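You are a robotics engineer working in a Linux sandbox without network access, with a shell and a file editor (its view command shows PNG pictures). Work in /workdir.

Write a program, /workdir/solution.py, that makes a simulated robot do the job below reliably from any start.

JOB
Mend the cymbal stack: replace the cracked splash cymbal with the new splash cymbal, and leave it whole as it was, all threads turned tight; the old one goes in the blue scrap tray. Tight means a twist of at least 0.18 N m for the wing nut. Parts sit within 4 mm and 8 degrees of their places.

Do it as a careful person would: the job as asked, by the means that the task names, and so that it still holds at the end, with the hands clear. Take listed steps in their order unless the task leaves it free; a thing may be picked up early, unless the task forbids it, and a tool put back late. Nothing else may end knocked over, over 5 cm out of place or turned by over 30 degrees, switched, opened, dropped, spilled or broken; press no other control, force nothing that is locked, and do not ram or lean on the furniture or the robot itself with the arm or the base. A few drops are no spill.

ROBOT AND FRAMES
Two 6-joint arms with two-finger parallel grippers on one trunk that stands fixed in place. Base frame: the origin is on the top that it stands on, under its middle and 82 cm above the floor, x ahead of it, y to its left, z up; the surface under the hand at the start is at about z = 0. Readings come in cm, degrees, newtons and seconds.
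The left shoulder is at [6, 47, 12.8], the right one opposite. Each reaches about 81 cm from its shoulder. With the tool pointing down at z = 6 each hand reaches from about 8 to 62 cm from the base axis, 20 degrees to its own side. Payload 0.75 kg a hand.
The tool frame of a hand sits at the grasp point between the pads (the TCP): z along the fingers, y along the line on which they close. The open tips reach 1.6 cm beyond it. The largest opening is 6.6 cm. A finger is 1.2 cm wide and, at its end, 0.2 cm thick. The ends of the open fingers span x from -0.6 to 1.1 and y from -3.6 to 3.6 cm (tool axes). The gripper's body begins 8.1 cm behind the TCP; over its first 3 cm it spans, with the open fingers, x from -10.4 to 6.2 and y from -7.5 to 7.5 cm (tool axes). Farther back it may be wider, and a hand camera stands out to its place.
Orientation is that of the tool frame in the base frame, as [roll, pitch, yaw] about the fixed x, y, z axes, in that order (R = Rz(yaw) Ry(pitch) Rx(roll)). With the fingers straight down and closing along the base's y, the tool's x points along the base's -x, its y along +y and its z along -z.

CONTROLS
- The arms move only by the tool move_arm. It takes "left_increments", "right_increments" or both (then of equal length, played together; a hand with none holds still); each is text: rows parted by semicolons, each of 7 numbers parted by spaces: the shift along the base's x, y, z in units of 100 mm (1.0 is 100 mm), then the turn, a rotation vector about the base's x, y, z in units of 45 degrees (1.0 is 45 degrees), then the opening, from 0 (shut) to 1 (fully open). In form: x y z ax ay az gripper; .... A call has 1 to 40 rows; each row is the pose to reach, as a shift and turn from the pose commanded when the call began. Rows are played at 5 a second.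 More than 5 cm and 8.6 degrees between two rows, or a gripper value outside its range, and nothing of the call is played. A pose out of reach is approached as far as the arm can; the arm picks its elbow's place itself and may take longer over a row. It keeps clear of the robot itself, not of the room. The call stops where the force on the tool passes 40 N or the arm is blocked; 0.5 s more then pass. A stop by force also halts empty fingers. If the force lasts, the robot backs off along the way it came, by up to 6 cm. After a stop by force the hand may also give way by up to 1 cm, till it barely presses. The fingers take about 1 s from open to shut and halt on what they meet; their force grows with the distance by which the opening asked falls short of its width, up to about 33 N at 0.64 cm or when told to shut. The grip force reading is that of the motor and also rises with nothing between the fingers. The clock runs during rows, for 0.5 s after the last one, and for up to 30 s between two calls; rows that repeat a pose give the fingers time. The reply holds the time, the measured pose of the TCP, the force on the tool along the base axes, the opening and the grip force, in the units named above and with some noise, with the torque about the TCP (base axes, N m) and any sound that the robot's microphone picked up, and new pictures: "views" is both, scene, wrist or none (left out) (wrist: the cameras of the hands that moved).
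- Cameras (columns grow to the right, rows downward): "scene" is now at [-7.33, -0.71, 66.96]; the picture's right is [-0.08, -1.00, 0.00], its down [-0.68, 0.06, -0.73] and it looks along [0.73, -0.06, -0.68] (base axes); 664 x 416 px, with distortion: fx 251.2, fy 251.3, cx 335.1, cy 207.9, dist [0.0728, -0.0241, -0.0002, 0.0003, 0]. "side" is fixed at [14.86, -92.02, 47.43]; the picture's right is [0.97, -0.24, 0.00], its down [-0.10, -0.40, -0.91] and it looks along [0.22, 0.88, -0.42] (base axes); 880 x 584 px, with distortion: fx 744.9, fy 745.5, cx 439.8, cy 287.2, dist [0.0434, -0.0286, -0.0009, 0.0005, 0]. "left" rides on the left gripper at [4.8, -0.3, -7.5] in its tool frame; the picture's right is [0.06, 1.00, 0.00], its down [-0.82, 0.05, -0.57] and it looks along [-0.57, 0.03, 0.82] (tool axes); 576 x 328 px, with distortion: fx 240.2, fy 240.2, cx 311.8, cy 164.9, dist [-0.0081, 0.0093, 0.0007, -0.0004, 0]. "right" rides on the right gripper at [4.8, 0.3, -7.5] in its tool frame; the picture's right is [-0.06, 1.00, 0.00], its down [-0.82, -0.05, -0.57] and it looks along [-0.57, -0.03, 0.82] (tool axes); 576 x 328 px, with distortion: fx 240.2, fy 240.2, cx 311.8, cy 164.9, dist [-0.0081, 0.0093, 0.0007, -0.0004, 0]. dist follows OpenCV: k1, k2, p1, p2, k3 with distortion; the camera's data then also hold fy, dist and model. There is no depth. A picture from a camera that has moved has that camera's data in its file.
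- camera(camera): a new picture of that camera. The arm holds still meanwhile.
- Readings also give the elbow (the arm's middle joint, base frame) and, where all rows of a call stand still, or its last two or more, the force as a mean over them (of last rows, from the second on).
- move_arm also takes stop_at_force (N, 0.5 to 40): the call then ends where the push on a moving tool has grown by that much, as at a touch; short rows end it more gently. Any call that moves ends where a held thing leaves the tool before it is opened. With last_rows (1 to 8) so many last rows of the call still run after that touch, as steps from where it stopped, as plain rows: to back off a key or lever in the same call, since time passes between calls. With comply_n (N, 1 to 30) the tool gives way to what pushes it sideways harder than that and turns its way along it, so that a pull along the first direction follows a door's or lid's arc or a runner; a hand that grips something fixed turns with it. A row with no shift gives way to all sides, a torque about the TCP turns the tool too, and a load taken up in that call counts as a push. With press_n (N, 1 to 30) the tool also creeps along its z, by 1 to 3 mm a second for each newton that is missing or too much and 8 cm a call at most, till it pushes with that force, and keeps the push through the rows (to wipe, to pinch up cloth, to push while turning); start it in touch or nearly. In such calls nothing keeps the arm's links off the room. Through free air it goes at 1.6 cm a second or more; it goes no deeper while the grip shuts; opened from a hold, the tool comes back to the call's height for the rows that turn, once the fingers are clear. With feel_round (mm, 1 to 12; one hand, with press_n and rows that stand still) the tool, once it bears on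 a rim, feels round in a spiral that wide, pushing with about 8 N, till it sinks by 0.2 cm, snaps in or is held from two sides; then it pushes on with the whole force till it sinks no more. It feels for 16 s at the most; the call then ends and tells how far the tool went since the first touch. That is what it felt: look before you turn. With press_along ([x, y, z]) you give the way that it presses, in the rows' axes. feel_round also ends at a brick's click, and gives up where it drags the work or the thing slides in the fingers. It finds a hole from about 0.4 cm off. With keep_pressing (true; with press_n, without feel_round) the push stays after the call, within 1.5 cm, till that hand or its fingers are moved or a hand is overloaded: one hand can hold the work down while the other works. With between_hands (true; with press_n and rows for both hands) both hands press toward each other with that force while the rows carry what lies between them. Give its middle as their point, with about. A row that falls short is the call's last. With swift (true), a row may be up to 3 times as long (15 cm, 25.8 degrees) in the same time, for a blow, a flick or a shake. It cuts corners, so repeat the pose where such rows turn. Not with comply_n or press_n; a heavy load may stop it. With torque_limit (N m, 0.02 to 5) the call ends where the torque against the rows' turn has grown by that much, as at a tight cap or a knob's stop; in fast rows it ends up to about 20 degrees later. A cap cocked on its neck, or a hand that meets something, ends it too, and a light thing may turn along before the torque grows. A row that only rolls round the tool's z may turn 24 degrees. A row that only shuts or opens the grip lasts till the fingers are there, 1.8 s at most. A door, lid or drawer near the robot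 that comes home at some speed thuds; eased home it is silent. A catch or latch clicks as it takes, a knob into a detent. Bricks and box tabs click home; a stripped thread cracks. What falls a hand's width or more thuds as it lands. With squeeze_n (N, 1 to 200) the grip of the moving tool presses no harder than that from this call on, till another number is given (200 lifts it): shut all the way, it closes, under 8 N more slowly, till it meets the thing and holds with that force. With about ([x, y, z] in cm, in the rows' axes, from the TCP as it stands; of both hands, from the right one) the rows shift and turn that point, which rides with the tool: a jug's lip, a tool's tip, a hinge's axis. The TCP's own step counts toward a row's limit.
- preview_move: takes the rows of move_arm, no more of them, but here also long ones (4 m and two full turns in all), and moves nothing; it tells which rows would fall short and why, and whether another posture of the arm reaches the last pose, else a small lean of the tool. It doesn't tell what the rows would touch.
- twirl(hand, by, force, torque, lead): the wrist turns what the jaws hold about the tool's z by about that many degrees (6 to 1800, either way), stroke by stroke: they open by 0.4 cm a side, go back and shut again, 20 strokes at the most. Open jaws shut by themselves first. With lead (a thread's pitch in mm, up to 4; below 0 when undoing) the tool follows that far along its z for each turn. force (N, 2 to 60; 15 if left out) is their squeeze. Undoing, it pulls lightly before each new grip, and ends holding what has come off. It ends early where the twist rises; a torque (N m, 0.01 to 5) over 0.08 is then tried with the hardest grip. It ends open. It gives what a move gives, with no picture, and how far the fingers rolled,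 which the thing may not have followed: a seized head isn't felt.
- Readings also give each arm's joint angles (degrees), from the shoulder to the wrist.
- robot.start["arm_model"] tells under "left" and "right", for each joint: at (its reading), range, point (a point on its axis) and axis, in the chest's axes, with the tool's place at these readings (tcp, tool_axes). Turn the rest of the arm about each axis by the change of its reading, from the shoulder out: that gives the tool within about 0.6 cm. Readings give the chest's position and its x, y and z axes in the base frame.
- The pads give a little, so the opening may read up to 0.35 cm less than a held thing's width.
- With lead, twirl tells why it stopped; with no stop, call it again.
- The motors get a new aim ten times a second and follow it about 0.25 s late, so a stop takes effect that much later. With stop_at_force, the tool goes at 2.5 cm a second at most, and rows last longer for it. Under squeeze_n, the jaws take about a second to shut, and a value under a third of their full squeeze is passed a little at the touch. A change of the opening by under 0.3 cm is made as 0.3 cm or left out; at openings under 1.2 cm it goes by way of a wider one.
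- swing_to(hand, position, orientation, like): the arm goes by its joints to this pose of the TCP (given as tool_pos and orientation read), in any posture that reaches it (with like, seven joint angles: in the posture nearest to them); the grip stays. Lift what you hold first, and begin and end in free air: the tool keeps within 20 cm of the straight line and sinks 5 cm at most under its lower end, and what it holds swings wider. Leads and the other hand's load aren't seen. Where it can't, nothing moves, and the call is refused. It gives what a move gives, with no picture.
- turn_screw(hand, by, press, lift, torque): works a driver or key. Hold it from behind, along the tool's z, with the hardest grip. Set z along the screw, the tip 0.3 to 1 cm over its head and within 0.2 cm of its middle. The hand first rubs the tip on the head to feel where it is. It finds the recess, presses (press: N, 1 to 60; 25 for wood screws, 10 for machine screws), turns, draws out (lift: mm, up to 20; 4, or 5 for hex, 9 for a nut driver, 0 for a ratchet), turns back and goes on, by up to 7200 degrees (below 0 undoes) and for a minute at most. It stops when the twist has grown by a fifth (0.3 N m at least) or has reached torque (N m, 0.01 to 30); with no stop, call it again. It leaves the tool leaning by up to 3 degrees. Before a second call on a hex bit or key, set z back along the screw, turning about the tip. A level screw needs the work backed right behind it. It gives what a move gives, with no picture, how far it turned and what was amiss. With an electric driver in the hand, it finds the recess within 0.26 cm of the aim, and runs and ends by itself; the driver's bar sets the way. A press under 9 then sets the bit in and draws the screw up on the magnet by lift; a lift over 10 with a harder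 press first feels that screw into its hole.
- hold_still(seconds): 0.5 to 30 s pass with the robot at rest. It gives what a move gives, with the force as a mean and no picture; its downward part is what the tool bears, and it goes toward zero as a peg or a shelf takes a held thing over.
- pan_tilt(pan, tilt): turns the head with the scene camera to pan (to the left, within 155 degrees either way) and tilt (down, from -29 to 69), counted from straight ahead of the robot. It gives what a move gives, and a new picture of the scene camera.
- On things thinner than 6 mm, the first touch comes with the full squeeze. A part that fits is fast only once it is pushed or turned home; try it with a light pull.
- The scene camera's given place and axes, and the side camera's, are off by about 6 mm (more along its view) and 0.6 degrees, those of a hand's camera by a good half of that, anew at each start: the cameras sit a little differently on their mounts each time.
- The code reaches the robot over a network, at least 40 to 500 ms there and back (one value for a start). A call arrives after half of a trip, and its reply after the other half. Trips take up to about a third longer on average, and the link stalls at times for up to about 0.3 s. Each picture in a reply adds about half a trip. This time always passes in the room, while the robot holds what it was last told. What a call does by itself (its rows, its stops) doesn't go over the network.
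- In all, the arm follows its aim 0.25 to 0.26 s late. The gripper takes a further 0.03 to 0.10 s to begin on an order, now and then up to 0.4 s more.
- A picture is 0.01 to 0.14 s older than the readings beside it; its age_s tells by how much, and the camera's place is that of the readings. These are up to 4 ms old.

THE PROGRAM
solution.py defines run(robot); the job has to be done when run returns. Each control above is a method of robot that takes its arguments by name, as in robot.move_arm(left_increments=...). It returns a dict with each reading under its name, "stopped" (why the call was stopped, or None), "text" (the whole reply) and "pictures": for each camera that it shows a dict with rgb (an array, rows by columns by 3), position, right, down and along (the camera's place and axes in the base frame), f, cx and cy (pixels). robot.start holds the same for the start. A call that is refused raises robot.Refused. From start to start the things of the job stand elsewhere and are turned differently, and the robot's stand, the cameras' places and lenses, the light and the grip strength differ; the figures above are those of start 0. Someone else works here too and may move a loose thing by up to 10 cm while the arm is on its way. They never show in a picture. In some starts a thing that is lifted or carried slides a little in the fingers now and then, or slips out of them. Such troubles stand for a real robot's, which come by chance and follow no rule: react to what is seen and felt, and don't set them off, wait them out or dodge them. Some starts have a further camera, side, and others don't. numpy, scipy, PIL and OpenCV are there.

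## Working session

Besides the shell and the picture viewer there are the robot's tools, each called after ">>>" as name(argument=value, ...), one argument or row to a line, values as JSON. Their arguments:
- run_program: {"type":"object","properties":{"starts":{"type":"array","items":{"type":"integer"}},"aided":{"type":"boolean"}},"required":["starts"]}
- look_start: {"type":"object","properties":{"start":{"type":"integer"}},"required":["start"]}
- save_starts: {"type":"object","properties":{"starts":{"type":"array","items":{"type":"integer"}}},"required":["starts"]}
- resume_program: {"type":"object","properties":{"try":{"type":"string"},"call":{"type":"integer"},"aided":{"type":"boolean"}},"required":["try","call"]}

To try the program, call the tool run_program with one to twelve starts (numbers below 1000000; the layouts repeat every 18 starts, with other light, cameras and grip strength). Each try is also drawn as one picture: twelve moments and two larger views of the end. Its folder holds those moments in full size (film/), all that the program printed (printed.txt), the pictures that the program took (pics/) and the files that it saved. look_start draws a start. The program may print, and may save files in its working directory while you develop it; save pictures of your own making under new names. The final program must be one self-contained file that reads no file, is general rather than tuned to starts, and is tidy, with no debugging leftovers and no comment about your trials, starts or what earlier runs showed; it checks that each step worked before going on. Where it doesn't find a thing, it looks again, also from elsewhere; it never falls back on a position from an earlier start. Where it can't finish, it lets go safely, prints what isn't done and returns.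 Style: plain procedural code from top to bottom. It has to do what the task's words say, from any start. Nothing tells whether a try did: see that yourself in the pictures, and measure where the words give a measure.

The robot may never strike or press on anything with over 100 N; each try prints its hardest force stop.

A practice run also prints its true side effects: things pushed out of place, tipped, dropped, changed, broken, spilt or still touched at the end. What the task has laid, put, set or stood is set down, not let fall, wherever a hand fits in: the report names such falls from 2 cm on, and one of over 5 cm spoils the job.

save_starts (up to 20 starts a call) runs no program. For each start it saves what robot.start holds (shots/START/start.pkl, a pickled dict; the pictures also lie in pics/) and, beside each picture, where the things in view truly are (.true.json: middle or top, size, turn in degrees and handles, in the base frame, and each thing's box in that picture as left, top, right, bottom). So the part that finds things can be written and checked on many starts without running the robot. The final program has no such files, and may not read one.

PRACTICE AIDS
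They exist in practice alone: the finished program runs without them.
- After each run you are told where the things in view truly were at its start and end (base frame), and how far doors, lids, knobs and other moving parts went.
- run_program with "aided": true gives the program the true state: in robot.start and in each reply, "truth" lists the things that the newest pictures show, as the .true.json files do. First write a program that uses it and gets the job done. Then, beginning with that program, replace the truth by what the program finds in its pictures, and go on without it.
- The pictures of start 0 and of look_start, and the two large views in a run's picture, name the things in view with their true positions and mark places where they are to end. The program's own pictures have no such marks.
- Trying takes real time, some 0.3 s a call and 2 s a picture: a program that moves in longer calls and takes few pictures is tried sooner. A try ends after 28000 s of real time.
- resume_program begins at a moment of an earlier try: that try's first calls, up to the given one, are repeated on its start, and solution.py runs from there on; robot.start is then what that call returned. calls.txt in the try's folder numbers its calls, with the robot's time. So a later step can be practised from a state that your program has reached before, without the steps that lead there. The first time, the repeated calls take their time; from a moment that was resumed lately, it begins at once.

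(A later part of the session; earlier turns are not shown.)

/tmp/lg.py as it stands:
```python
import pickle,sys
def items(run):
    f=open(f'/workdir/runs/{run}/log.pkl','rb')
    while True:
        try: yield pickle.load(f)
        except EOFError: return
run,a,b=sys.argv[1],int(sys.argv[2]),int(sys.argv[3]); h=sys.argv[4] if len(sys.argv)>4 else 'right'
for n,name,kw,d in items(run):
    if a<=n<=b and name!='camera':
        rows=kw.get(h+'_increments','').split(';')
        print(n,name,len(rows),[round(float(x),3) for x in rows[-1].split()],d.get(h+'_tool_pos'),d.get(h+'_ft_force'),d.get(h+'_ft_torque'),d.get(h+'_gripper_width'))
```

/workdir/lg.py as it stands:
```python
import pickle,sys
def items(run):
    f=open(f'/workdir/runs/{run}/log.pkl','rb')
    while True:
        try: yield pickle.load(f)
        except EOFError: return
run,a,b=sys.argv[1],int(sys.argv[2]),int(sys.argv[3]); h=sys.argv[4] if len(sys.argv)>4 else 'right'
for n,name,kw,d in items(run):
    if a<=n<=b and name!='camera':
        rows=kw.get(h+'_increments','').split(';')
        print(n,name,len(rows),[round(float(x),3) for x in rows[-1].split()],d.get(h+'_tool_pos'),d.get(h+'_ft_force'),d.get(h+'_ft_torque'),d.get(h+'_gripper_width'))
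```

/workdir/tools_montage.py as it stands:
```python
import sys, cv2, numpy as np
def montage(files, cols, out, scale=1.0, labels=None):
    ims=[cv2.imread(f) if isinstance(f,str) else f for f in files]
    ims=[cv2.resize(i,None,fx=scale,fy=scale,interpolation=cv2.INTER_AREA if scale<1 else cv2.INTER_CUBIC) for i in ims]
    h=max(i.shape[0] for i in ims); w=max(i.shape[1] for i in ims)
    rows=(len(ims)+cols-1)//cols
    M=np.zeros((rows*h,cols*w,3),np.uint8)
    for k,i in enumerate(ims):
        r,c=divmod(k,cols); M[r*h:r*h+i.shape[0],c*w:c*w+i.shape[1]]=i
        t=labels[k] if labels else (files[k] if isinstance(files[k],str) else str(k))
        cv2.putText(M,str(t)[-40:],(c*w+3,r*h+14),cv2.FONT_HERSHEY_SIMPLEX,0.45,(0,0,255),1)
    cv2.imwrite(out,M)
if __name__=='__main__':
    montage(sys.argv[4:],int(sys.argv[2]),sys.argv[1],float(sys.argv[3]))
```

```bash
cd /workdir && cat src/d_see.py src/e_learn.py; cat xt.py; cat build.py mk tr
```

```text
# ------------------------------------------------------------------------------------ seeing

def given_pose(picture):
    return pose_of(picture["position"], axes_from(picture["along"], np.asarray(picture["right"], float)))


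def view_of(picture, pose):
    shade = picture["rgb"].astype(np.float32) / 255
    return SimpleNamespace(
        pose=pose, focal=np.array([picture["f"], picture.get("fy", picture["f"])]),
        middle=np.array([picture["cx"], picture["cy"]]), lens=np.asarray(picture.get("dist", np.zeros(5)), float),
        shade=cv2.GaussianBlur(shade, (0, 0), 0.7), light=cv2.GaussianBlur(shade ** 2.2, (0, 0), 0.7),
        covered=np.zeros(shade.shape[:2], np.uint8))


def project(view, points):
    x, y, z = np.moveaxis(carry(inverse(view.pose), points), -1, 0)
    x, y = x / np.maximum(z, 0.01), y / np.maximum(z, 0.01)
    k1, k2, p1, p2, k3 = view.lens
    r2 = np.minimum(x * x + y * y, 3.0)
    scale = 1 + r2 * (k1 + r2 * (k2 + r2 * k3))
    bent = [x * scale + 2 * p1 * x * y + p2 * (r2 + 2 * x * x), y * scale + p1 * (r2 + 2 * y * y) + 2 * p2 * x * y]
    return np.stack(bent, axis=-1) * view.focal + view.middle


def cover(view, points, margin):
    """Marks the part of the picture that these points span as not to be used."""
    points = points[carry(inverse(view.pose), points)[:, 2] > 0.8]
    if len(points) > 2:
        hull = cv2.convexHull(np.clip(project(view, points), -3000, 3000).round().astype(np.int32))
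        cv2.fillConvexPoly(view.covered, hull, 1)
        cv2.polylines(view.covered, [hull], True, 1, 2 * margin)


def cover_robot(cell, view, own=None):
    for arm in cell.arms.values():
        tool = true_tool(arm)
        for side in (1, -1):
            cover(view, carry(tool, finger_points(arm.width, side)), 4 if arm is own else 2)
        if arm is not own:
            cover(view, carry(tool, HAND_POINTS[:20]), 2)
            cover(view, carry(tool, HAND_POINTS[20:]), 2)
            joints = chain(arm, arm.angles)[1]
            box = 3.0 * np.array(list(product((-1, 1), repeat=3)))
            for first, last in ((1, 2), (2, 4)):
                cover(view, np.vstack([joints[first] + box, joints[last] + box]), 2)


def look(cell, name):
    """A new picture, with the camera's true pose as well as it is known."""
    picture = cell.robot.camera(camera=name)["pictures"][name]
    arm = cell.arms.get(name)
    if arm:
        read = given_pose(picture) @ inverse(arm.mount)
        miss = difference(read, chain(arm, arm.angles)[0])
        slope = jacobian(arm, arm.angles)
        arm.angles = arm.angles + np.linalg.solve(slope.T @ slope + 0.01 * np.eye(6), slope.T @ miss)
        view = view_of(picture, true_camera(arm, arm.angles, arm.errors))
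        view.angles = arm.angles
    else:
        view = view_of(picture, cell.head_error @ given_pose(picture))
    cover_robot(cell, view, arm)
    return view


def sample(image, pixels):
    flat = pixels.reshape(-1, 2).astype(np.float32)
    padded = np.vstack([flat, np.zeros((-len(flat) % 1000, 2), np.float32)]).reshape(-1, 1000, 2)
    values = cv2.remap(image, padded, None, cv2.INTER_LINEAR, borderMode=cv2.BORDER_CONSTANT)
    return values.reshape(len(padded) * 1000, -1)[:len(flat)].reshape(*pixels.shape[:-1], -1)


def in_sight(view, points):
    pixels = project(view, points)
    size = np.array(view.covered.shape[::-1])
    seen = ((pixels > 3) & (pixels < size - 4)).all(axis=-1) & (carry(inverse(view.pose), points)[..., 2] > 1)
    columns, rows = np.moveaxis(np.clip(pixels, 0, size - 1).round().astype(int), -1, 0)
    return seen & (view.covered[rows, columns] == 0)


# An outline is an array of points on edges, each paired with a point a little farther along.

def ring(pose, radius, height=0.0, count=90):
    angles = np.linspace(0, 2 * np.pi, count, endpoint=False)[:, None] + [0, 0.01 / radius]
    return carry(pose, np.stack([radius * np.cos(angles), radius * np.sin(angles), height + 0 * angles], axis=-1))


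def segment(first, last, count):
    first, last = np.asarray(first, float), np.asarray(last, float)
    shares = (np.arange(count)[:, None] + 0.5) / count + [0, 0.01 / np.linalg.norm(last - first)]
    return first + shares[..., None] * (last - first)


def rectangle(pose, size, height, count):
    x, y = size[0] / 2, size[1] / 2
    sides = [segment((x * s, -y * s, height), (x * s, y * s, height), count) for s in (1, -1)]
    sides += [segment((x * s, y * s, height), (-x * s, y * s, height), count) for s in (1, -1)]
    return carry(pose, np.vstack(sides))


def behind_disc(eye, points, pose, radius):
    eye, points = carry(inverse(pose), eye), carry(inverse(pose), points)
    share = -eye[2] / (points[:, 2] - eye[2] + 1e-9)
    hits = eye + share[:, None] * (points - eye)
    return (share > 0) & (share < 0.99) & (np.hypot(hits[:, 0], hits[:, 1]) < radius)


def behind_solid(eye, points, solid):
    rate = (points - eye) @ solid.planes[:, :3].T
    share = -(solid.planes[:, :3] @ eye + solid.planes[:, 3] + 0.04) / (rate + 1e-12)
    return np.where(rate < 0, share, 0).max(axis=1) < np.minimum(np.where(rate < 0, 1, share).min(axis=1), 1)


def behind_part(eye, points, part, pose):
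    if part.is_cymbal:
        return behind_disc(eye, points, pose, part.radius) | behind_disc(
            eye, points, pose @ pose_of(UP * 0.7 * part.height), 3.2)
    eye, points = carry(inverse(pose), eye), carry(inverse(pose), points)
    return np.any([behind_solid(eye, points, solid) for solid in part.solids], axis=0)


def unhidden(cell, view, outline, but=None):
    """Drops the points that lie behind a part."""
    for part in cell.parts:
        pose = pose_now(cell, part)
        if pose is not None and part is not but:
            outline = outline[~behind_part(view.pose[:3, 3], outline[:, 0], part, pose)]
    return outline


def silhouette(eye, solid):
    rays = solid.corners - eye
    flat = rays @ axes_from(rays.mean(axis=0), np.array([0.31, 0.57, 0.76]))
    loop = solid.corners[ConvexHull(flat[:, :2] / flat[:, 2:]).vertices]
    return np.vstack([segment(a, b, 1 + int(np.linalg.norm(b - a) / 0.25)) for a, b in zip(loop, np.roll(loop, 1, axis=0))])


def outline_of(view, part, pose):
    """The edges that the part would show at this pose."""
    if part.is_cymbal:
        return ring(pose, part.radius, count=150)
    eye = carry(inverse(pose), view.pose[:3, 3])
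    edges = np.vstack([silhouette(eye, solid) for solid in part.solids] + [part.creases])
    edges = edges[np.sort(np.unique((edges[:, 0] / 0.08).round(), axis=0, return_index=True)[1])]
    return carry(pose, edges[~behind_part(eye, edges[:, 0], part, np.eye(4))])


def holder_of(cell, part):
    return next((arm for arm in cell.arms.values() if arm.held is part), None)


def pose_now(cell, part):
    holder = holder_of(cell, part)
    return true_tool(holder) @ part.in_hand if holder else part.pose


def pixels_and_normals(view, outline):
    pixels = project(view, outline)
    along = pixels[..., 1, :] - pixels[..., 0, :]
    along /= np.linalg.norm(along, axis=-1, keepdims=True) + 1e-12
    return pixels[..., 0, :], along[..., ::-1] * [1, -1]


def edge_directions(view, blur):
    """Per pixel, the doubled direction of the edge there, as a vector of length up to 1."""
    tone = cv2.GaussianBlur(np.log(view.shade + 0.08), (0, 0), blur)
    gx, gy = cv2.Sobel(tone, -1, 1, 0) / 8, cv2.Sobel(tone, -1, 0, 1) / 8
    energy = (gx * gx + gy * gy).sum(axis=2)
    gain = np.minimum(np.sqrt(energy) * blur / 0.12, 1) / (energy + 1e-9) * (view.covered == 0)
    return np.dstack([(gx * gx - gy * gy).sum(axis=2) * gain, 2 * (gx * gy).sum(axis=2) * gain]).astype(np.float32)


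def agreement(field, pixels, normals):
    """How well outlines (along the last axis) lie on edges of their own direction."""
    found = sample(field, pixels)
    x, y = normals[..., 0], normals[..., 1]
    along = found[..., 0] * (x * x - y * y) + found[..., 1] * 2 * x * y
    return (along + along * along / (np.linalg.norm(found, axis=-1) + 1e-6) - 0.5 * np.linalg.norm(found, axis=-1)).sum(-1)


def moved_points(points, changes, pivot):
    """The points after each of many small motions."""
    turns = np.radians(changes[:, 3:]).reshape(-1, *[1] * (points.ndim - 1), 3)
    once = np.cross(turns, points - pivot)
    return points + changes[:, :3].reshape(turns.shape) + once + np.cross(turns, once) / 2


def search_outline(view, outline, spread, pivot):
    """The motion, among many likely ones, that lays the outline best on the picture's edges."""
    chance = np.random.default_rng(0)
    outline = outline[::max(1, len(outline) // 160)]
    root = np.linalg.cholesky(spread + 1e-8 * np.eye(6))
    draws = chance.normal(size=(2500, 6)) * 1.2
    for blur, width in ((3.5, 0.35), (2.5, 0.18), (2.0, 0.08), (1.5, 0)):
        scores = agreement(edge_directions(view, blur),
                           *pixels_and_normals(view, moved_points(outline, draws @ root.T, pivot)))
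        best = draws[np.argsort(0.1 * (draws ** 2).sum(axis=1) - scores)[:25]]
        draws = np.vstack([best, np.repeat(best, 24, axis=0) + chance.normal(size=(600, 6)) * width])
    return root @ best[0]


def likeness(view, points):
    """Per pixel, how near its tint is to the one that these points have."""
    tint = view.shade / (view.shade.sum(axis=2, keepdims=True) + 0.02)
    points = points[in_sight(view, points)]
    if len(points) < 5:
        return None
    off = tint - np.median(sample(tint, project(view, points)), axis=0)
    return cv2.erode(np.exp(-(off ** 2).sum(axis=2) / 0.06 ** 2), np.ones((3, 3)))


def nearest_edges(view, pixels, normals, reach, own=None):
    """The offset along each normal to the best edge within reach, and that edge's contrast.

    With own, a picture of likeness, only edges count that have this tint on their inner side.
    """
    offsets = np.arange(-reach - 1, reach + 1.01, 0.5)
    line = pixels[:, None] + offsets[:, None] * normals[:, None]
    beside = normals[:, None, ::-1] * [1, -1]
    light = sum(sample(view.light, line + k * beside) for k in (-1.2, 0, 1.2)) / 3
    steps = np.linalg.norm(light[:, 2:] - light[:, :-2], axis=2)
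    contrast = steps / (np.linalg.norm(light[:, 1:-1], axis=2) + 0.02)
    if own is not None:
        inward = normals * np.sign(((pixels.mean(axis=0) - pixels) * normals).sum(axis=1, keepdims=True))
        contrast *= np.minimum(0.1 + 2 * sample(own, line[:, 1:-1] + 3 * inward[:, None])[..., 0], 1)
    peak = (steps[:, 1:-1] >= steps[:, :-2]) & (steps[:, 1:-1] >= steps[:, 2:])
    merit = peak * (np.minimum(contrast, 0.2) + 0.1 * contrast)[:, 1:-1] * np.exp(-0.5 * (offsets[2:-2] / reach) ** 2)
    best, rows = merit.argmax(axis=1) + 1, np.arange(len(pixels))
    a, b, c = steps[rows, best - 1], steps[rows, best], steps[rows, best + 1]
    fine = np.clip(0.25 * (a - c) / np.minimum(a - 2 * b + c, -1e-9), -0.5, 0.5)
    return offsets[best + 1] + fine, contrast[rows, best] * (merit.max(axis=1) > 0)


def fit_outline(view, outline, spread, pivot, search=True, own=None):
    """Moves the outline onto the picture's edges; spread is the covariance of likely motions.

    Returns the motion, the information that the picture gives on it, and the share and the
    number of the visible points that then lie on an edge.
    """
    change = search_outline(view, outline, spread, pivot) if search and len(outline) else np.zeros(6)
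    prior = np.linalg.inv(spread + 1e-8 * np.eye(6))
    for reach, tolerance in ((5, 2.0), (4, 1.5), (3, 1.0), (2, 0.6), (2, 0.4), (2, 0.4), (2, 0.4)):
        moved = carry(nudge(change, pivot), outline)
        moved = moved[in_sight(view, moved[:, 0])]
        if len(moved) < 12:
            return SimpleNamespace(motion=np.eye(4), information=np.zeros((6, 6)), share=0.0, count=0, miss=1.0)
        pixels, normals = pixels_and_normals(view, moved)
        offsets, contrast = nearest_edges(view, pixels, normals, reach, own)
        nudged = project(view, moved_points(moved[:, 0], 1e-3 * np.eye(6), pivot + change[:3]))
        slope = ((nudged - pixels) * normals).sum(axis=2).T / 1e-3
        step = np.zeros(6)
        for _ in range(4):
            weights = np.minimum(contrast / 0.1, 1) ** 2 / (1 + ((offsets - slope @ step) / tolerance) ** 2) / tolerance
            information = slope.T @ (weights[:, None] * slope)
            step = np.linalg.solve(information + prior, slope.T @ (weights * offsets) - prior @ change)
        change = change + step
    on_edge = (np.abs(offsets) < 0.9) & (contrast > 0.05)
    return SimpleNamespace(motion=nudge(change, pivot), information=information, share=on_edge.mean(),
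                           count=on_edge.sum(), miss=np.minimum(np.abs(offsets), 1).mean())


def spread_of(*sizes, axes=np.eye(3)):
    turn = np.kron(np.eye(2), axes)
    return turn @ np.diag(np.array(sizes, float) ** 2) @ turn.T


# ----------------------------------------------------- finding the board, learning the arms' errors

def mat_outline(cell):
    return rectangle(on_board(cell, *MAT_MIDDLE, 0), MAT_SIZE, MAT_TOP - 0.08, 28)


def landmarks(cell, view):
    """The edges of the mat and the rims of the cymbals that rest at known places."""
    mat = mat_outline(cell)
    mat = mat[~behind_disc(view.pose[:3, 3], mat[:, 0], cell.tray @ pose_of(UP * TRAY_TOP), 13.5)]
    rims = [ring(part.pose, part.radius) for part in cell.parts if part.is_cymbal and part.pose is not None]
    return unhidden(cell, view, np.vstack([mat] + rims))


def find_board_in(cell, view):
    """Looks for the stack's two rims on a grid of places, then for the board's turn about them."""
    field = edge_directions(view, 2.0)
    rims = np.vstack([ring(np.eye(4), BELL.radius, BELL_RIM, 30), ring(np.eye(4), SPLASH.radius, SPLASH_RIM, 30)])
    places = np.array(list(product(np.arange(12, 60, 0.7), np.arange(-35, 35, 0.7), [0.0])))
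    scores = agreement(field, *pixels_and_normals(view, rims + places[:, None, None]))
    guesses = []
    for _ in range(4):
        place = places[scores.argmax()]
        scores[np.linalg.norm(places - place, axis=1) < 4] = -np.inf
        for yaw in np.arange(-45, 45, 1.0):
            lay_out(cell, pose_of(place, rotation(UP * yaw)))
            guesses.append((agreement(field, *pixels_and_normals(view, landmarks(cell, view))), cell.board))
    lay_out(cell, max(guesses, key=lambda guess: guess[0])[1])
    fit = fit_outline(view, landmarks(cell, view), spread_of(0.6, 0.6, 0.6, 0.6, 0.6, 1.0), cell.board[:3, 3])
    if fit.share < 0.6 or fit.count < 150:
        return False
    seen = fit.motion @ cell.board
    levelling = turning(np.degrees(cross(seen[:3, 2], UP)), view.pose[:3, 3])
    cell.head_error = shifted(levelling, -UP * (levelling @ seen)[2, 3])
    lay_out(cell, cell.head_error @ seen)
    view.pose = cell.head_error @ view.pose
    return True


def find_board(cell):
    for pan, tilt in ((0, 55), (15, 50), (-15, 50), (0, 42), (0, 65)):
        take_readings(cell, cell.robot.pan_tilt(pan=pan, tilt=tilt))
        cell.head_error = np.eye(4)
        view = look(cell, "scene")
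        cell.mast_top = view.pose[:3, 3] - [2, 0, 0]
        if find_board_in(cell, view):
            return view
    raise Unfinished("the cymbal stack was not found")


def camera_slope(arm, angles, pivot):
    """How the camera moves with each of the arm's errors, as a motion about the pivot."""
    back = inverse(true_camera(arm, angles, arm.errors))
    return np.column_stack([change_of(true_camera(arm, angles, arm.errors + 1e-3 * e) @ back, pivot) / 1e-3
                            for e in np.eye(len(ERROR_SIZE))])


# What a single picture's pose may differ by from the arm's model.
JITTER = spread_of(0.04, 0.04, 0.04, 0.08, 0.08, 0.08)


def refit_errors(arm):
    for _ in range(3):
        information, pull = np.diag(ERROR_SIZE ** -2.0), -arm.errors / ERROR_SIZE ** 2
        for angles, camera, pivot, weight in arm.sightings:
            miss = change_of(camera @ inverse(true_camera(arm, angles, arm.errors)), pivot)
            slope = camera_slope(arm, angles, pivot)
            trust = 1 / (1 + miss @ weight @ miss / 40) if len(arm.sightings) > 3 else 1
            information += trust * slope.T @ weight @ slope
            pull += trust * slope.T @ weight @ miss
        arm.errors, arm.spread = arm.errors + np.linalg.solve(information, pull), np.linalg.inv(information)


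def learn_from(cell, arm, view):
    """Fits a hand camera's picture to the landmarks and improves the arm's model with it."""
    pivot = true_tool(arm, view.angles)[:3, 3]
    slope = camera_slope(arm, view.angles, pivot)
    spread = slope @ arm.spread @ slope.T + 16 * JITTER
    for stage in range(2):
        fit = fit_outline(view, landmarks(cell, view), spread * (1, 4)[stage], pivot, search=stage == 0)
        if fit.share < 0.65 or fit.count < 80:
            view.pose = true_camera(arm, view.angles, arm.errors)
            print("rejected", fit.share, fit.count)  #dev
            return False
        view.pose = inverse(fit.motion) @ view.pose
    weight = np.linalg.inv(np.linalg.inv(fit.information + 1e-3 * np.eye(6)) + JITTER)
    trace("learn", arm.name, miss=change_of(view.pose @ inverse(true_camera(arm, view.angles, arm.errors)), pivot), share=fit.share, count=fit.count)  #dev
    arm.sightings.append((view.angles, view.pose, pivot, weight))
    refit_errors(arm)
    return True


def aimed_at(target, axes, distance, aside=20.0):
    """The tool pose with these axes whose camera sees the target above the fingertips."""
    sight = axes @ [-np.sin(np.radians(aside)), 0, np.cos(np.radians(aside))]
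    return pose_of(target - distance * sight - axes @ [4.8, 0, -7.5], axes)


def rest_pose(arm):
    return pose_of((24, 37 * arm.side, 30), tool_axes(0, 90, 0))


def learn_arm(cell, arm):
    """Looks at the cymbals from many postures, like those that the work needs."""
    stack = on_board(cell, 0, 0, 7)[:3, 3]
    outward = azimuth_of(stack - arm.points[0])
    inward = -90 * arm.side
    beside = on_board(cell, *(NEW_PEG if arm.side > 0 else (0, -8)), 5)[:3, 3]
    stations = [(stack, (outward, 75, 0), 30), (stack, (outward, 85, 100), 22), (stack, (outward, 85, -100), 22),
                (stack, (inward, 55, 90), 24), (stack, (inward, 30, 90 * -arm.side), 28),
                (beside, (inward, 40, 90 * -arm.side), 26), (beside, (inward, 45, 90 * arm.side), 24),
                (stack, (inward, 35, 90 * arm.side), 24), (stack, (outward, 60, 160), 24),
                (stack, (outward + 40 * arm.side, 65, 0), 22)]
    for target, (azimuth, pitch, roll), distance in stations:
        for farther, lean in product((0, 4, 8), (0, -12, 12, -25)):
            pose = aimed_at(target, tool_axes(azimuth, pitch + lean, roll), distance + farther)
            angles = angles_for(arm, pose)
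            if angles is not None and clearance(cell, arm, angles) > 3.5:
                travel(cell, arm, pose)
                learn_from(cell, arm, look(cell, arm.name))
                break
    if len(arm.sightings) < 5:
        raise Unfinished(f"the {arm.name} hand's camera does not make out the cymbals")


def where(cell,tag):
    if not truth_of('wing nut'): return
    look(cell,nut_arm(cell).name); t=truth_of('wing nut'); b=truth_of('bell cymbal'); s=truth_of('cymbal stand')
    trace('WHERE',tag,t['yaw'],'d %.0f'%((t['yaw']-azimuth_of(cell.nut.pose[:3,1])+90)%180-90),t['centre'],'bell',b['centre'],b['foot_top_z'],b['yaw'],b['tilt'],'stand',s['centre'],s['yaw'])
"""build.py job.py [final]: joins src/a..y and the given run part into solution.py"""
import sys, glob, re
parts=[open(f).read() for f in sorted(glob.glob('/workdir/src/[a-y]_*.py'))]+[open(sys.argv[1]).read()]
text=''.join(parts)
if len(sys.argv)>2:
    text=''.join(l for l in text.splitlines(True) if not l.rstrip().endswith('#dev'))
else:
    text=text.replace('import numpy as np\n','import numpy as np\nimport sys; sys.path.insert(0,"/workdir")\nfrom devtrace import *\n',1)
open('/workdir/solution.py' if len(sys.argv)<4 else sys.argv[3],'w').write(text)
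#!/bin/bash
cd /workdir; cat xt.py src/z_run.py > /tmp/job.py; python build.py /tmp/job.py && python -c "import ast;ast.parse(open('solution.py').read())" && python -m pyflakes solution.py 2>/dev/null | grep -v "devtrace\|may be undefined"
exit 0
#!/bin/bash
# tr RUN [grep pattern] [width]
d=/workdir/runs/$1; [ -d $d ] || d=$(ls -d /workdir/runs/$1* | head -1)
grep -E "${2:-STEP|MISSED|LOST|STOP|TEXT|failed|no route}" $d/trace.txt | sed 's/np.float64//g; s/ cymbal//g; s/ splash//g; s/wing //g; s/red //g' | cut -c1-${3:-230}
```

```bash
cd /workdir && ./tr 063_start107 "STEP|MISSED|held change|plan|tray|shut|LOST" 200 | tail -50; ls runs/063_start107 | head -40
```

```text
208 t490 plan right {'room': 0.6}
208 t490 MISSED the right arm has no room for the next move
208 t490 STEP [] lost [] held ['bell', 'cracked']
209 t490 held change [ 0.01  0.08 -0.01 -0.06  0.07 -0.05]
210 t490 tray [-0.   -0.01  0.   -0.    0.    0.01] share=0.86 n=121
210 t490 plan right {'room': 0.6}
210 t490 MISSED the right arm has no room for the next move
210 t490 STEP [] lost [] held ['bell', 'cracked']
211 t490 held change [-0.08 -0.02  0.05  0.36 -0.14 -0.19]
212 t490 tray [ 0.01  0.01  0.   -0.    0.    0.04] share=0.86 n=121
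212 t490 plan right {'room': 0.6}
212 t490 MISSED the right arm has no room for the next move
212 t490 STEP [] lost [] held ['bell', 'cracked']
213 t490 held change [ 0.04  0.09 -0.03 -0.41  0.01  0.18]
214 t490 tray [ 0.    0.01  0.   -0.    0.   -0.01] share=0.85 n=119
214 t490 plan right {'room': 0.6}
214 t490 MISSED the right arm has no room for the next move
214 t490 STEP [] lost [] held ['bell', 'cracked']
215 t490 held change [ 0.06  0.09 -0.04 -0.24  0.16  0.08]
216 t490 tray [-0. -0.  0. -0.  0. -0.] share=0.86 n=121
216 t490 plan right {'room': 0.6}
216 t490 MISSED the right arm has no room for the next move
216 t490 STEP [] lost [] held ['bell', 'cracked']
217 t490 held change [-0.05 -0.01  0.03  0.17 -0.06 -0.15]
218 t490 tray [-0.    0.    0.   -0.    0.   -0.01] share=0.86 n=121
218 t490 plan right {'room': 0.6}
218 t490 MISSED the right arm has no room for the next move
218 t490 STEP [] lost [] held ['bell', 'cracked']
219 t490 held change [-0.    0.04 -0.   -0.04 -0.04  0.05]
220 t490 tray [ 0.    0.01  0.   -0.    0.    0.02] share=0.86 n=121
220 t490 plan right {'room': 0.6}
220 t490 MISSED the right arm has no room for the next move
220 t490 STEP [] lost [] held ['bell', 'cracked']
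221 t490 held change [ 0.01  0.05 -0.   -0.02  0.08 -0.05]
222 t490 tray [-0.01 -0.01  0.   -0.    0.    0.02] share=0.86 n=120
222 t490 plan right {'room': 0.6}
222 t490 MISSED the right arm has no room for the next move
222 t490 plan left {'room': 0.6}
222 t490 MISSED the left arm has no room for the next move
222 t490 plan left {'room': 0.6}
222 t490 MISSED the left arm has no room for the next move
222 t490 plan left {'room': 0.6}
222 t490 MISSED the left arm has no room for the next move
222 t490 plan right {'room': 0.6}
222 t490 MISSED the right arm has no room for the next move
222 t490 plan right {'room': (3.147404933156963)}
223 t526 plan right {'room': 0.6}
223 t526 MISSED the right arm has no room for the next move
223 t526 plan right {'room': 0.6}
223 t526 MISSED the right arm has no room for the next move
c_146_359.5.pkl
c_155_385.4.pkl
c_163_411.1.pkl
c_175_445.9.pkl
c_183_465.5.pkl
c_190_489.6.pkl
c_192_489.6.pkl
c_194_489.6.pkl
c_196_489.6.pkl
c_198_489.6.pkl
c_200_489.6.pkl
c_202_489.6.pkl
c_204_489.6.pkl
c_206_489.6.pkl
c_208_489.6.pkl
c_210_489.6.pkl
c_212_489.6.pkl
c_214_489.6.pkl
c_216_489.6.pkl
c_218_489.6.pkl
c_220_489.6.pkl
c_62_162.9.pkl
calls.txt
film
film.png
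log.pkl
n_0064_1_again.pkl
n_0146_2_held.pkl
n_0149_3_held.pkl
n_0155_4_again.pkl
n_0158_5_again.pkl
n_0169_6_again.pkl
n_0175_7_held.pkl
n_0177_8_held.pkl
n_0183_9_again.pkl
n_0185_10_again.pkl
n_0191_11_held.pkl
n_0193_12_held.pkl
n_0195_13_held.pkl
n_0197_14_held.pkl
```

```bash
cd /workdir && ./tr 063_start107 "STEP|MISSED|held change|plan|tray|shut|LOST|fit cracked" 200 | sed -n 1,50p; cat devtrace.py; cat ov.py
```

```text
62 t163 STEP ['cracked', 'felt', 'bell', 'nut'] lost [] held [None, None]
146 t360 held change [-0.02 -0.05 -0.09  0.34  0.58 -0.08]
146 t360 STEP ['cracked', 'felt', 'bell'] lost [] held ['nut', None]
146 t360 plan left {'room': (2.0634666349636683), 'azimuth': (60.5072180465078)}
149 t374 held change [ 0.09  0.04  0.37 -0.76 -3.28  0.37]
155 t385 STEP ['cracked', 'felt', 'bell'] lost [] held [None, None]
155 t385 plan left {'room': (1.92683168536423), 'azimuth': -120, 'pitch': 18, 'roll': 90}
162 t407 shut bell 0.16 20.60
163 t411 STEP ['cracked', 'felt'] lost [] held ['bell', None]
163 t411 plan left {'room': (4.522631514391691)}
167 t426 plan right {'room': 3.2, 'spin': (62.59425781337662), 'opening': 0.787878787878788}
173 t440 shut felt 2.98 2.40
175 t446 held change [-0.06  0.05 -0.1  -0.15  0.51 -0.64]
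175 t446 STEP ['cracked'] lost [] held ['bell', 'felt']
175 t446 plan right {'room': (3.424187198117428), 'azimuth': (0.6046980845087546)}
177 t456 held change [ 0.01  0.01 -0.01 -0.21  0.25  0.19]
183 t466 STEP ['cracked'] lost [] held ['bell', None]
183 t466 plan right {'room': (3.191384680374619), 'azimuth': 90, 'pitch': 18, 'roll': 90}
185 t475 fit cracked [-0.06 -0.14  6.27] [-0.11  0.44  0.32] share=0.87 n=72 miss=0.33
189 t483 shut cracked 0.18 20.80
190 t490 STEP [] lost [] held ['bell', 'cracked']
191 t490 fit cracked [ 0.03 -1.05 12.58] [-28.12   2.06  -1.94] share=0.96 n=130 miss=0.16
191 t490 held change [-0.38 -1.07 -0.06  7.21 -2.21  1.26]
192 t490 tray [-0.04  0.02  0.   -0.    0.    0.15] share=0.86 n=120
192 t490 plan right {'room': 0.6}
192 t490 MISSED the right arm has no room for the next move
192 t490 STEP [] lost [] held ['bell', 'cracked']
193 t490 fit cracked [ 0.03 -1.02 12.68] [-28.21   2.06  -1.86] share=0.97 n=131 miss=0.17
193 t490 held change [ 0.    0.11  0.02  0.09  0.08 -0.  ]
194 t490 tray [-0.01 -0.    0.   -0.    0.   -0.04] share=0.86 n=120
194 t490 plan right {'room': 0.6}
194 t490 MISSED the right arm has no room for the next move
194 t490 STEP [] lost [] held ['bell', 'cracked']
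195 t490 fit cracked [ 0.05 -1.01 12.8 ] [-28.08   2.06  -1.88] share=0.97 n=131 miss=0.18
195 t490 held change [-0.02  0.12 -0.01 -0.13 -0.01 -0.  ]
196 t490 tray [ 0.    0.    0.   -0.    0.   -0.01] share=0.86 n=121
196 t490 plan right {'room': 0.6}
196 t490 MISSED the right arm has no room for the next move
196 t490 STEP [] lost [] held ['bell', 'cracked']
197 t490 fit cracked [ 0.06 -1.   12.9 ] [-27.88   2.03  -1.85] share=0.99 n=133 miss=0.16
197 t490 held change [-0.01  0.1  -0.02 -0.2   0.03 -0.02]
198 t490 tray [-0.    0.    0.   -0.    0.   -0.01] share=0.86 n=121
198 t490 plan right {'room': 0.6}
198 t490 MISSED the right arm has no room for the next move
198 t490 STEP [] lost [] held ['bell', 'cracked']
199 t490 fit cracked [ 0.11 -0.98 12.96] [-27.96   1.87  -1.87] share=0.98 n=133 miss=0.16
199 t490 held change [-0.05  0.06  0.01  0.09 -0.01 -0.16]
200 t490 tray [-0.    0.    0.   -0.    0.    0.04] share=0.86 n=121
200 t490 plan right {'room': 0.6}
200 t490 MISSED the right arm has no room for the next move
import pickle, copy, numpy as np, cv2
np.set_printoptions(precision=2,suppress=True,linewidth=200)
__all__=['trace','Logged','truth_of','snap','dump']
STATE={'n':0,'f':None,'t':0,'truth':{},'k':0}
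def fmt(v):
    if isinstance(v,np.ndarray): return np.array2string(v.astype(float),precision=2,suppress_small=True,max_line_width=400).replace('\n','')
    if isinstance(v,(float,np.floating)): return f'{v:.2f}'
    return str(v)
def trace(*a,**k):
    if STATE['f'] is None: STATE['f']=open('trace.txt','w')
    print(STATE['n'],f"t{STATE['t']:.0f}",*[fmt(v) for v in a],*[f'{n}={fmt(v)}' for n,v in k.items()],file=STATE['f'],flush=True)
def truth_of(name): return STATE['truth'].get(name)
def dump(tag,obj):
    pickle.dump(obj,open(f"d_{STATE['n']:04d}_{tag}.pkl",'wb'))
def snap(tag,view,pixels=None):
    im=(np.clip(view.shade,0,1)[:,:,::-1]*255).astype(np.uint8); im=cv2.resize(im,None,fx=2,fy=2,interpolation=cv2.INTER_CUBIC)
    if pixels is not None:
        for u,v in np.reshape(pixels,(-1,2)):
            if abs(u)<3000 and abs(v)<3000: cv2.circle(im,(int(round(2*u+.5)),int(round(2*v+.5))),1,(255,0,255),-1)
    STATE['k']+=1; cv2.imwrite(f"s_{STATE['n']:04d}_{STATE['k']}_{tag}.jpg",im)
class Logged:
    def __init__(s,robot):
        s._r=robot; s.start=robot.start; s.Refused=robot.Refused
        s._f=open('log.pkl','wb'); s._dump('start',{},robot.start)
    def _dump(s,name,kw,r):
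        d={k:v for k,v in r.items() if k!='pictures'}
        d['pictures']={c:{a:b for a,b in p.items() if a!='rgb'} for c,p in r.get('pictures',{}).items()}
        STATE['t']=r.get('time_s',STATE['t'])
        if 'left_joint angles' in r: STATE['q']=(r['left_joint angles'],r['right_joint angles'])
        if r.get('pictures'):
            for t in r.get('truth') or []: STATE['truth'][t['name']]=t
        if r.get('stopped'): trace('STOPPED',name,r['stopped'])
        extra=[l for l in r['text'].splitlines() if not l.startswith(('left_','right_','chest','head','time_s','taken','left joints allow','right joints allow'))]
        if extra and not r.get('stopped'): trace('TEXT',name,' | '.join(extra)[:400])
        pickle.dump((STATE['n'],name,kw,d),s._f); s._f.flush()
    def __getattr__(s,name):
        def call(**kw):
            STATE['n']+=1
            r=getattr(s._r,name)(**kw); s._dump(name,kw,r); return r
        return call
__all__+=['checkpoint','restore']
def checkpoint(cell,tag):
    d={k:v for k,v in vars(cell).items() if k not in('robot','reply')}
    if tag=='step':
        return pickle.dump((STATE['n'],d,STATE['q'],STATE.get('S')),open(f"c_{STATE['n']}_{STATE['t']:.1f}.pkl",'wb'))
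    pickle.dump((STATE['n'],d),open(f"c_{tag}.pkl",'wb')); trace('CHECKPOINT',tag)
__all__+=['resumed']
def resumed(cell):
    import glob
    start=cell.robot.start
    if start['time_s']<1: return False
    found=[pickle.load(open(f,'rb')) for f in sorted(glob.glob("/workdir/runs/*/c_[0-9]*_*.pkl"))[::-1] if -.3<start['time_s']-float(f.split('_')[-1][:-4])<3]
    n,d,q,S=min(found,key=lambda c:round(sum(np.abs(c[1]['arms'][h].angles-np.array(a)[[0,1,3,4,5,6]]).sum() for h,a in zip(('left','right'),STATE['q']))))
    STATE['n']=n
    if S is not None: STATE['S']=S
    vars(cell).update(d); cell.reply=start
    vars(cell).setdefault('stand',np.zeros(2)); vars(cell).setdefault('tight',False); vars(cell).setdefault('order',[cell.new,cell.felt,cell.bell,cell.nut])
    return True
def restore(robot,run,tag):
    from types import SimpleNamespace
    n,d=pickle.load(open(f"/workdir/runs/{run}/c_{tag}.pkl",'rb')); STATE['n']=n
    return SimpleNamespace(robot=Logged(robot),reply=robot.start,**d)
__all__+=['note']
NAMES={'wing nut':'wing nut','red felt':'thick felt','bell cymbal':'bell cymbal','cracked splash':'cracked splash cymbal','new splash':'new splash cymbal'}
def note(cell,tag,view,part,pose):
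    t=STATE['truth'].get(NAMES[part.name]); st=STATE['truth'].get('cymbal stand')
    if 'S' not in STATE and st: STATE['S']=np.array([*st['centre'][:2],0])
    if t and 'S' in STATE:
        true=np.array(t['centre'])-STATE['S']
        est=None if pose is None else pose[:3,3]+pose[:3,2]*(part.height/2+.02)-cell.board[:3,3]
        trace('NOTE',tag,part.name,'true',true,'tilt',t.get('tilt'),'yaw',t.get('yaw'),'err',None if est is None else est-true)
    v=dict(vars(view)); v['shade']=(v['shade']*255).round().astype(np.uint8); del v['light']
    STATE['k']+=1
    pickle.dump((v,part.name,pose,t,cell.board),open(f"n_{STATE['n']:04d}_{STATE['k']}_{tag}.pkl",'wb'))
import sys,pickle,glob,numpy as np,cv2
sys.path.insert(0,'/workdir')
from tools_montage import montage
import solution as S
from solution import *
from types import SimpleNamespace
np.set_printoptions(precision=2,suppress=True,linewidth=200)
def cell_of(run,tag):
    f=(glob.glob(f'/workdir/runs/{run}*/c_{tag}.pkl')+glob.glob(f'/workdir/runs/{run}*/c_{tag}_*.pkl'))[0]
    return SimpleNamespace(**pickle.load(open(f,'rb'))[1])
def views(run,tag): return [pickle.load(open(f,'rb')) for f in sorted(glob.glob(f'/workdir/runs/{run}/d_*_{tag}.pkl'))]
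def crop(view,centre,radius,pts=(),size=460,gamma=.8,colors=((255,0,255),(0,255,0),(255,255,0),(0,0,255))):
    c=project(view,np.asarray(centre,float)); r=radius*view.focal[0]/carry(inverse(view.pose),centre)[2]
    k=size/(2*r); M=np.array([[k,0,size/2-k*c[0]],[0,k,size/2-k*c[1]]])
    im=cv2.warpAffine((np.clip(view.shade,0,1)**gamma*255).astype(np.uint8)[:,:,::-1].copy(),M,(size,size),flags=cv2.INTER_CUBIC)
    for i,P in enumerate(pts):
        P=np.asarray(P); P=P[:,0] if P.ndim==3 else P
        if len(P)==0: continue
        for u,v in project(view,P)*k+M[:,2]:
            if abs(u)<5000 and abs(v)<5000: cv2.circle(im,(int(round(u)),int(round(v))),1,colors[i%len(colors)],-1)
    return im
def sheet(ims,cols,out='/workdir/v/m.png'):
    h=max(i.shape[0] for i in ims); w=max(i.shape[1] for i in ims)
    rows=-(-len(ims)//cols); M=np.zeros((rows*h,cols*w,3),np.uint8)
    for i,im in enumerate(ims): M[i//cols*h:i//cols*h+im.shape[0],i%cols*w:i%cols*w+im.shape[1]]=im
    cv2.imwrite(out,M)
def triangulate(vs,pixels):
    A=np.zeros((3,3));b=np.zeros(3)
    for v,p in zip(vs,pixels):
        d=ray_through(v,p); P=np.eye(3)-np.outer(d,d); A+=P; b+=P@v.pose[:3,3]
    return np.linalg.solve(A,b)
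def uncrop(view,centre,radius,px,size=460):
    c=project(view,np.asarray(centre,float)); r=radius*view.focal[0]/carry(inverse(view.pose),centre)[2]
    return c+(np.asarray(px,float)%size-size/2)*2*r/size
def load(run):
    f=open(f'/workdir/runs/{run}/log.pkl','rb'); L=[]
    while True:
        try: L.append(pickle.load(f))
        except EOFError: return L
def noted(f):
    v,name,pose,t,board=pickle.load(open(f,'rb')); v=SimpleNamespace(**v); v.shade=v.shade.astype(np.float32)/255; v.light=v.shade**2.2
    return v,name,pose,t,board
def show_notes(files,cols=4,size=340,whole=False):
    c=SimpleNamespace(); set_up_parts(c); ims=[]
    for f in files:
        v,name,pose,t,board=noted(f); part=next(p for p in c.parts if p.name==name)
        if pose is None or whole:
            im=(np.clip(v.shade,0,1)**.8*255).astype(np.uint8)[:,:,::-1].copy()
            if pose is not None:
                for u,w in project(v,outline_of(v,part,pose)[:,0]): cv2.circle(im,(int(u),int(w)),1,(255,0,255),-1)
            im=cv2.resize(im,(size,size*im.shape[0]//im.shape[1]),interpolation=cv2.INTER_AREA)
        else: im=crop(v,carry(pose,UP*part.height/2),part.radius*1.45,[outline_of(v,part,pose)],size)
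        cv2.putText(im,'/'.join(f.split('/')[-2:])[4:-4],(3,12),0,.42,(255,255,255),1); ims.append(im)
    sheet(ims,cols)

def ray_through(view, pixel):
    flat = cv2.undistortPoints(((np.asarray(pixel, float) - view.middle) / view.focal).reshape(1, 1, 2),
                               np.eye(3), view.lens)
    return view.pose[:3, :3] @ unit(np.r_[flat.ravel(), 1])


def point_at_height(view, pixel, height):
    ray = ray_through(view, pixel)
    return view.pose[:3, 3] + ray * (height - view.pose[2, 3]) / ray[2]
```

View /workdir/runs/063_start107/film.png

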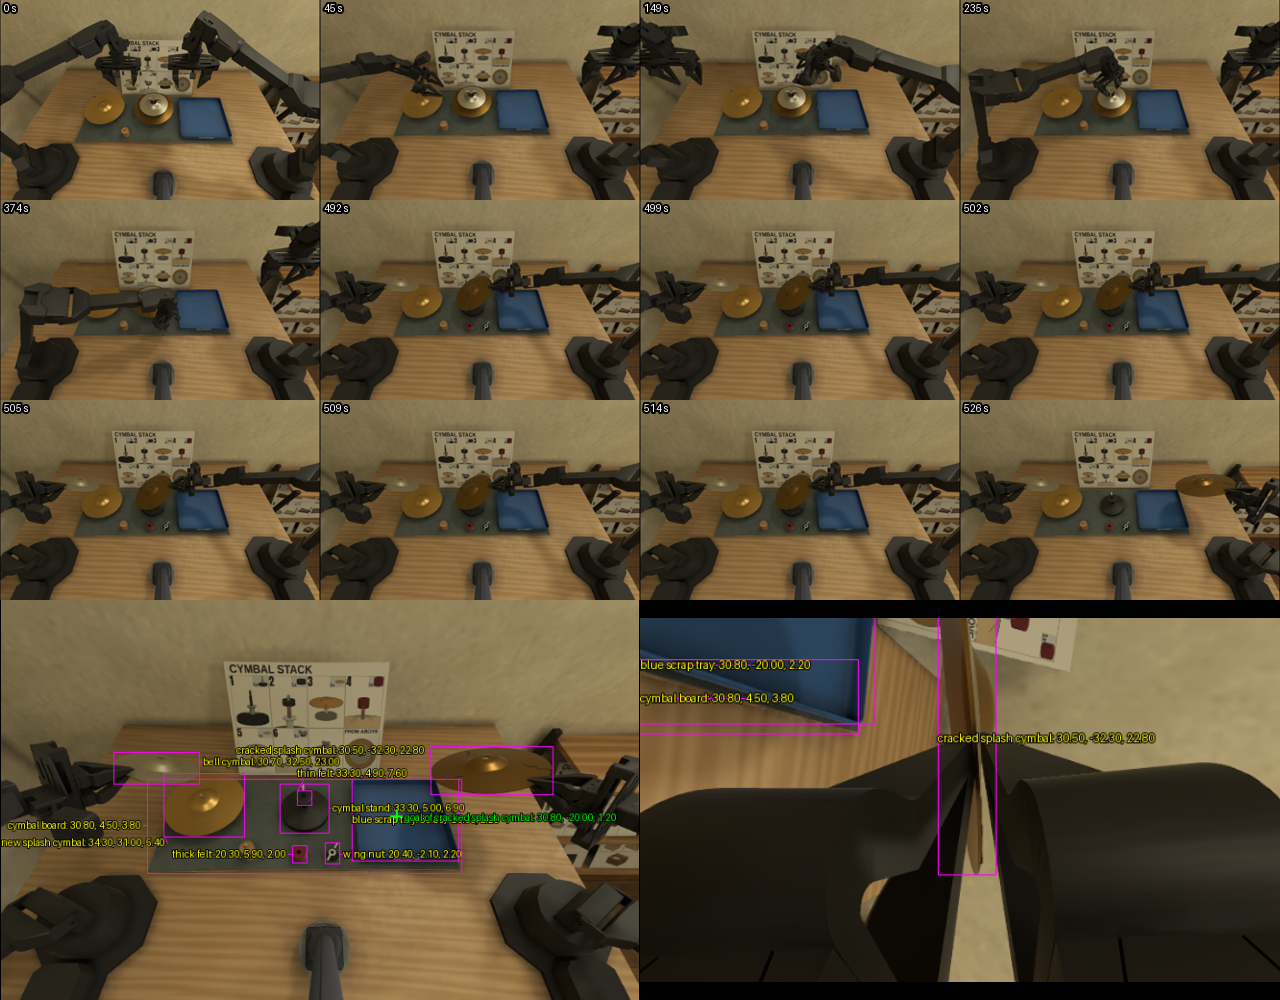

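```bash
cd /workdir && ./tr 063_start107 "NOTE.*cracked" 200 | head -22; grep -h "NOTE held cracked" runs/058_start*/trace.txt | cut -c1-150 | head -24; python lg.py 063_start107 186 192 | cut -c1-260
```

```text
185 t475 NOTE again cracked true [0.  0.  7.3] tilt 0 yaw -90.00 err [-0.05 -0.14  0.09]
191 t490 NOTE held cracked true [ 0.  -0.5 13.6] tilt 29 yaw -91.00 err [ 0.08 -0.03 -0.03]
193 t490 NOTE held cracked true [ 0.1 -0.5 13.7] tilt 28 yaw -91.00 err [-0.02  0.01 -0.03]
195 t490 NOTE held cracked true [ 0.1 -0.5 13.8] tilt 28 yaw -91.00 err [ 0.    0.02 -0.01]
197 t490 NOTE held cracked true [ 0.1 -0.5 13.9] tilt 28 yaw -91.00 err [ 0.01  0.02 -0.01]
199 t490 NOTE held cracked true [ 0.1 -0.5 14. ] tilt 28 yaw -91.00 err [ 0.06  0.04 -0.05]
201 t490 NOTE held cracked true [ 0.2 -0.5 14. ] tilt 28 yaw -92.00 err [-0.06  0.02  0.04]
203 t490 NOTE held cracked true [ 0.2 -0.5 14.1] tilt 28 yaw -92.00 err [-0.01  0.03 -0.03]
205 t490 NOTE held cracked true [ 0.2 -0.5 14.1] tilt 28 yaw -92.00 err [-0.    0.08  0.02]
207 t490 NOTE held cracked true [ 0.2 -0.5 14.2] tilt 28 yaw -92.00 err [-0.01  0.08 -0.02]
209 t490 NOTE held cracked true [ 0.2 -0.5 14.2] tilt 28 yaw -92.00 err [-0.01  0.08  0.06]
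211 t490 NOTE held cracked true [ 0.2 -0.4 14.3] tilt 28 yaw -92.00 err [ 0.07  0.03 -0.07]
213 t490 NOTE held cracked true [ 0.2 -0.4 14.3] tilt 28 yaw -92.00 err [0.03 0.01 0.03]
215 t490 NOTE held cracked true [ 0.2 -0.4 14.3] tilt 28 yaw -92.00 err [-0.03 -0.01  0.13]
217 t490 NOTE held cracked true [ 0.2 -0.4 14.4] tilt 28 yaw -92.00 err [0.02 0.01 0.01]
219 t490 NOTE held cracked true [ 0.2 -0.4 14.4] tilt 28 yaw -92.00 err [0.02 0.02 0.05]
221 t490 NOTE held cracked true [ 0.3 -0.4 14.4] tilt 28 yaw -92.00 err [-0.09  0.03  0.1 ]
183 t434 NOTE held cracked splash true [ 0.  -0.2 15.1] tilt 21 yaw -90.00 err [ 0.07  0.01 -0.14]
186 t441 NOTE held cracked splash true [ -2.  -22.9  11.7] tilt 21 yaw -109.00 err [ 0.08  0.01 -0.05]
187 t465 NOTE held cracked splash true [ 0.  -0.3 14.9] tilt 21 yaw -90.00 err [ 0.1  -0.04 -0.05]
190 t473 NOTE held cracked splash true [ -2.  -23.3  11.5] tilt 21 yaw -110.00 err [ 0.18 -0.01 -0.02]
187 t484 NOTE held cracked splash true [-0.2 -0.3 14.6] tilt 24 yaw -90.00 err [ 0.07  0.04 -0.08]
190 t491 NOTE held cracked splash true [ -3.5 -23.7  12. ] tilt 18 yaw -60.00 err [-0.4   0.14  0.23]
190 t458 NOTE held cracked splash true [-0.1 -0.3 14.6] tilt 21 yaw -89.00 err [-0.01  0.06 -0.06]
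193 t465 NOTE held cracked splash true [ -2.4 -23.3  11.3] tilt 22 yaw -99.00 err [-0.22  0.04 -0.08]
188 t460 NOTE held cracked splash true [-0.1 -0.3 15. ] tilt 21 yaw -89.00 err [ 0.06  0.07 -0.11]
191 t467 NOTE held cracked splash true [ -2.9 -23.3  11.7] tilt 21 yaw -79.00 err [ 0.08  0.01 -0.07]
187 t455 NOTE held cracked splash true [-0.2 -0.3 14.8] tilt 21 yaw -89.00 err [ 0.17 -0.03 -0.07]
190 t463 NOTE held cracked splash true [ -2.3 -23.4  11.5] tilt 21 yaw -109.00 err [ 0.07  0.01 -0.09]
188 t507 NOTE held cracked splash true [ 0.1 -0.3 15.1] tilt 21 yaw -88.00 err [ 0.09  0.02 -0.09]
191 t515 NOTE held cracked splash true [ -3.3 -23.4  11.6] tilt 21 yaw -68.00 err [ 0.03 -0.07 -0.02]
185 t446 NOTE held cracked splash true [ 0.   0.  15.1] tilt 20 yaw -87.00 err [ 0.02  0.01 -0.03]
188 t453 NOTE held cracked splash true [ -3.5 -23.6  11.5] tilt 21 yaw -58.00 err [-0.01  0.03  0.05]
202 t463 NOTE held cracked splash true [ 0.1 -0.3 15. ] tilt 21 yaw -90.00 err [ 0.12  0.04 -0.13]
205 t470 NOTE held cracked splash true [ -2.8 -23.3  11.6] tilt 21 yaw -90.00 err [-0.07 -0.02 -0.04]
182 t417 NOTE held cracked splash true [ 0.1 -0.4 14.9] tilt 21 yaw -86.00 err [-0.02  0.   -0.01]
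185 t423 NOTE held cracked splash true [ -3.9 -23.4  11.6] tilt 21 yaw -62.00 err [-0.28  0.03  0.06]
198 t472 NOTE held cracked splash true [ 0.  -0.2 15. ] tilt 21 yaw -90.00 err [ 0.07  0.09 -0.01]
201 t479 NOTE held cracked splash true [ -2.6 -23.3  11.5] tilt 21 yaw -90.00 err [-0.12 -0.02  0.01]
192 t438 NOTE held cracked splash true [-0.2 -0.3 14.9] tilt 21 yaw -89.00 err [-0.    0.07 -0.03]
195 t445 NOTE held cracked splash true [ -3.  -23.5  11.4] tilt 21 yaw -80.00 err [-0.07  0.03 -0.04]
186 move_arm 5 [-0.003, -0.013, -0.384, 0.0, -0.001, -0.002, 1.0] [33.22, -6.56, 9.16] [0.9, 0.9, 3.4] [-0.22, -0.09, -0.06] 6.57
187 move_arm 7 [0.022, 0.337, 0.046, 0.008, -0.008, -0.001, 1.0] [33.32, -3.51, 9.2] [-4.8, -5.7, 1.9] [0.09, -0.02, 0.2] 6.57
188 move_arm 6 [-0.016, -0.134, 0.101, 0.171, 0.004, -0.0, 0.4] [33.25, -4.63, 10.4] [-0.1, 0.2, 2.6] [-0.07, 0.04, -0.11] 4.13
189 move_arm 4 [0.0, 0.0, 0.0, 0.0, 0.0, 0.0, 0.0] [33.28, -4.75, 10.34] [0.2, 0.6, 1.9] [-0.23, -0.05, -0.04] 0.18
190 move_arm 28 [-0.007, 0.019, 0.895, 0.019, -0.028, 0.007, 0.0] [33.13, -4.56, 17.36] [0.4, 0.9, -9.0] [-0.02, 0.08, 0.07] 0.33
```

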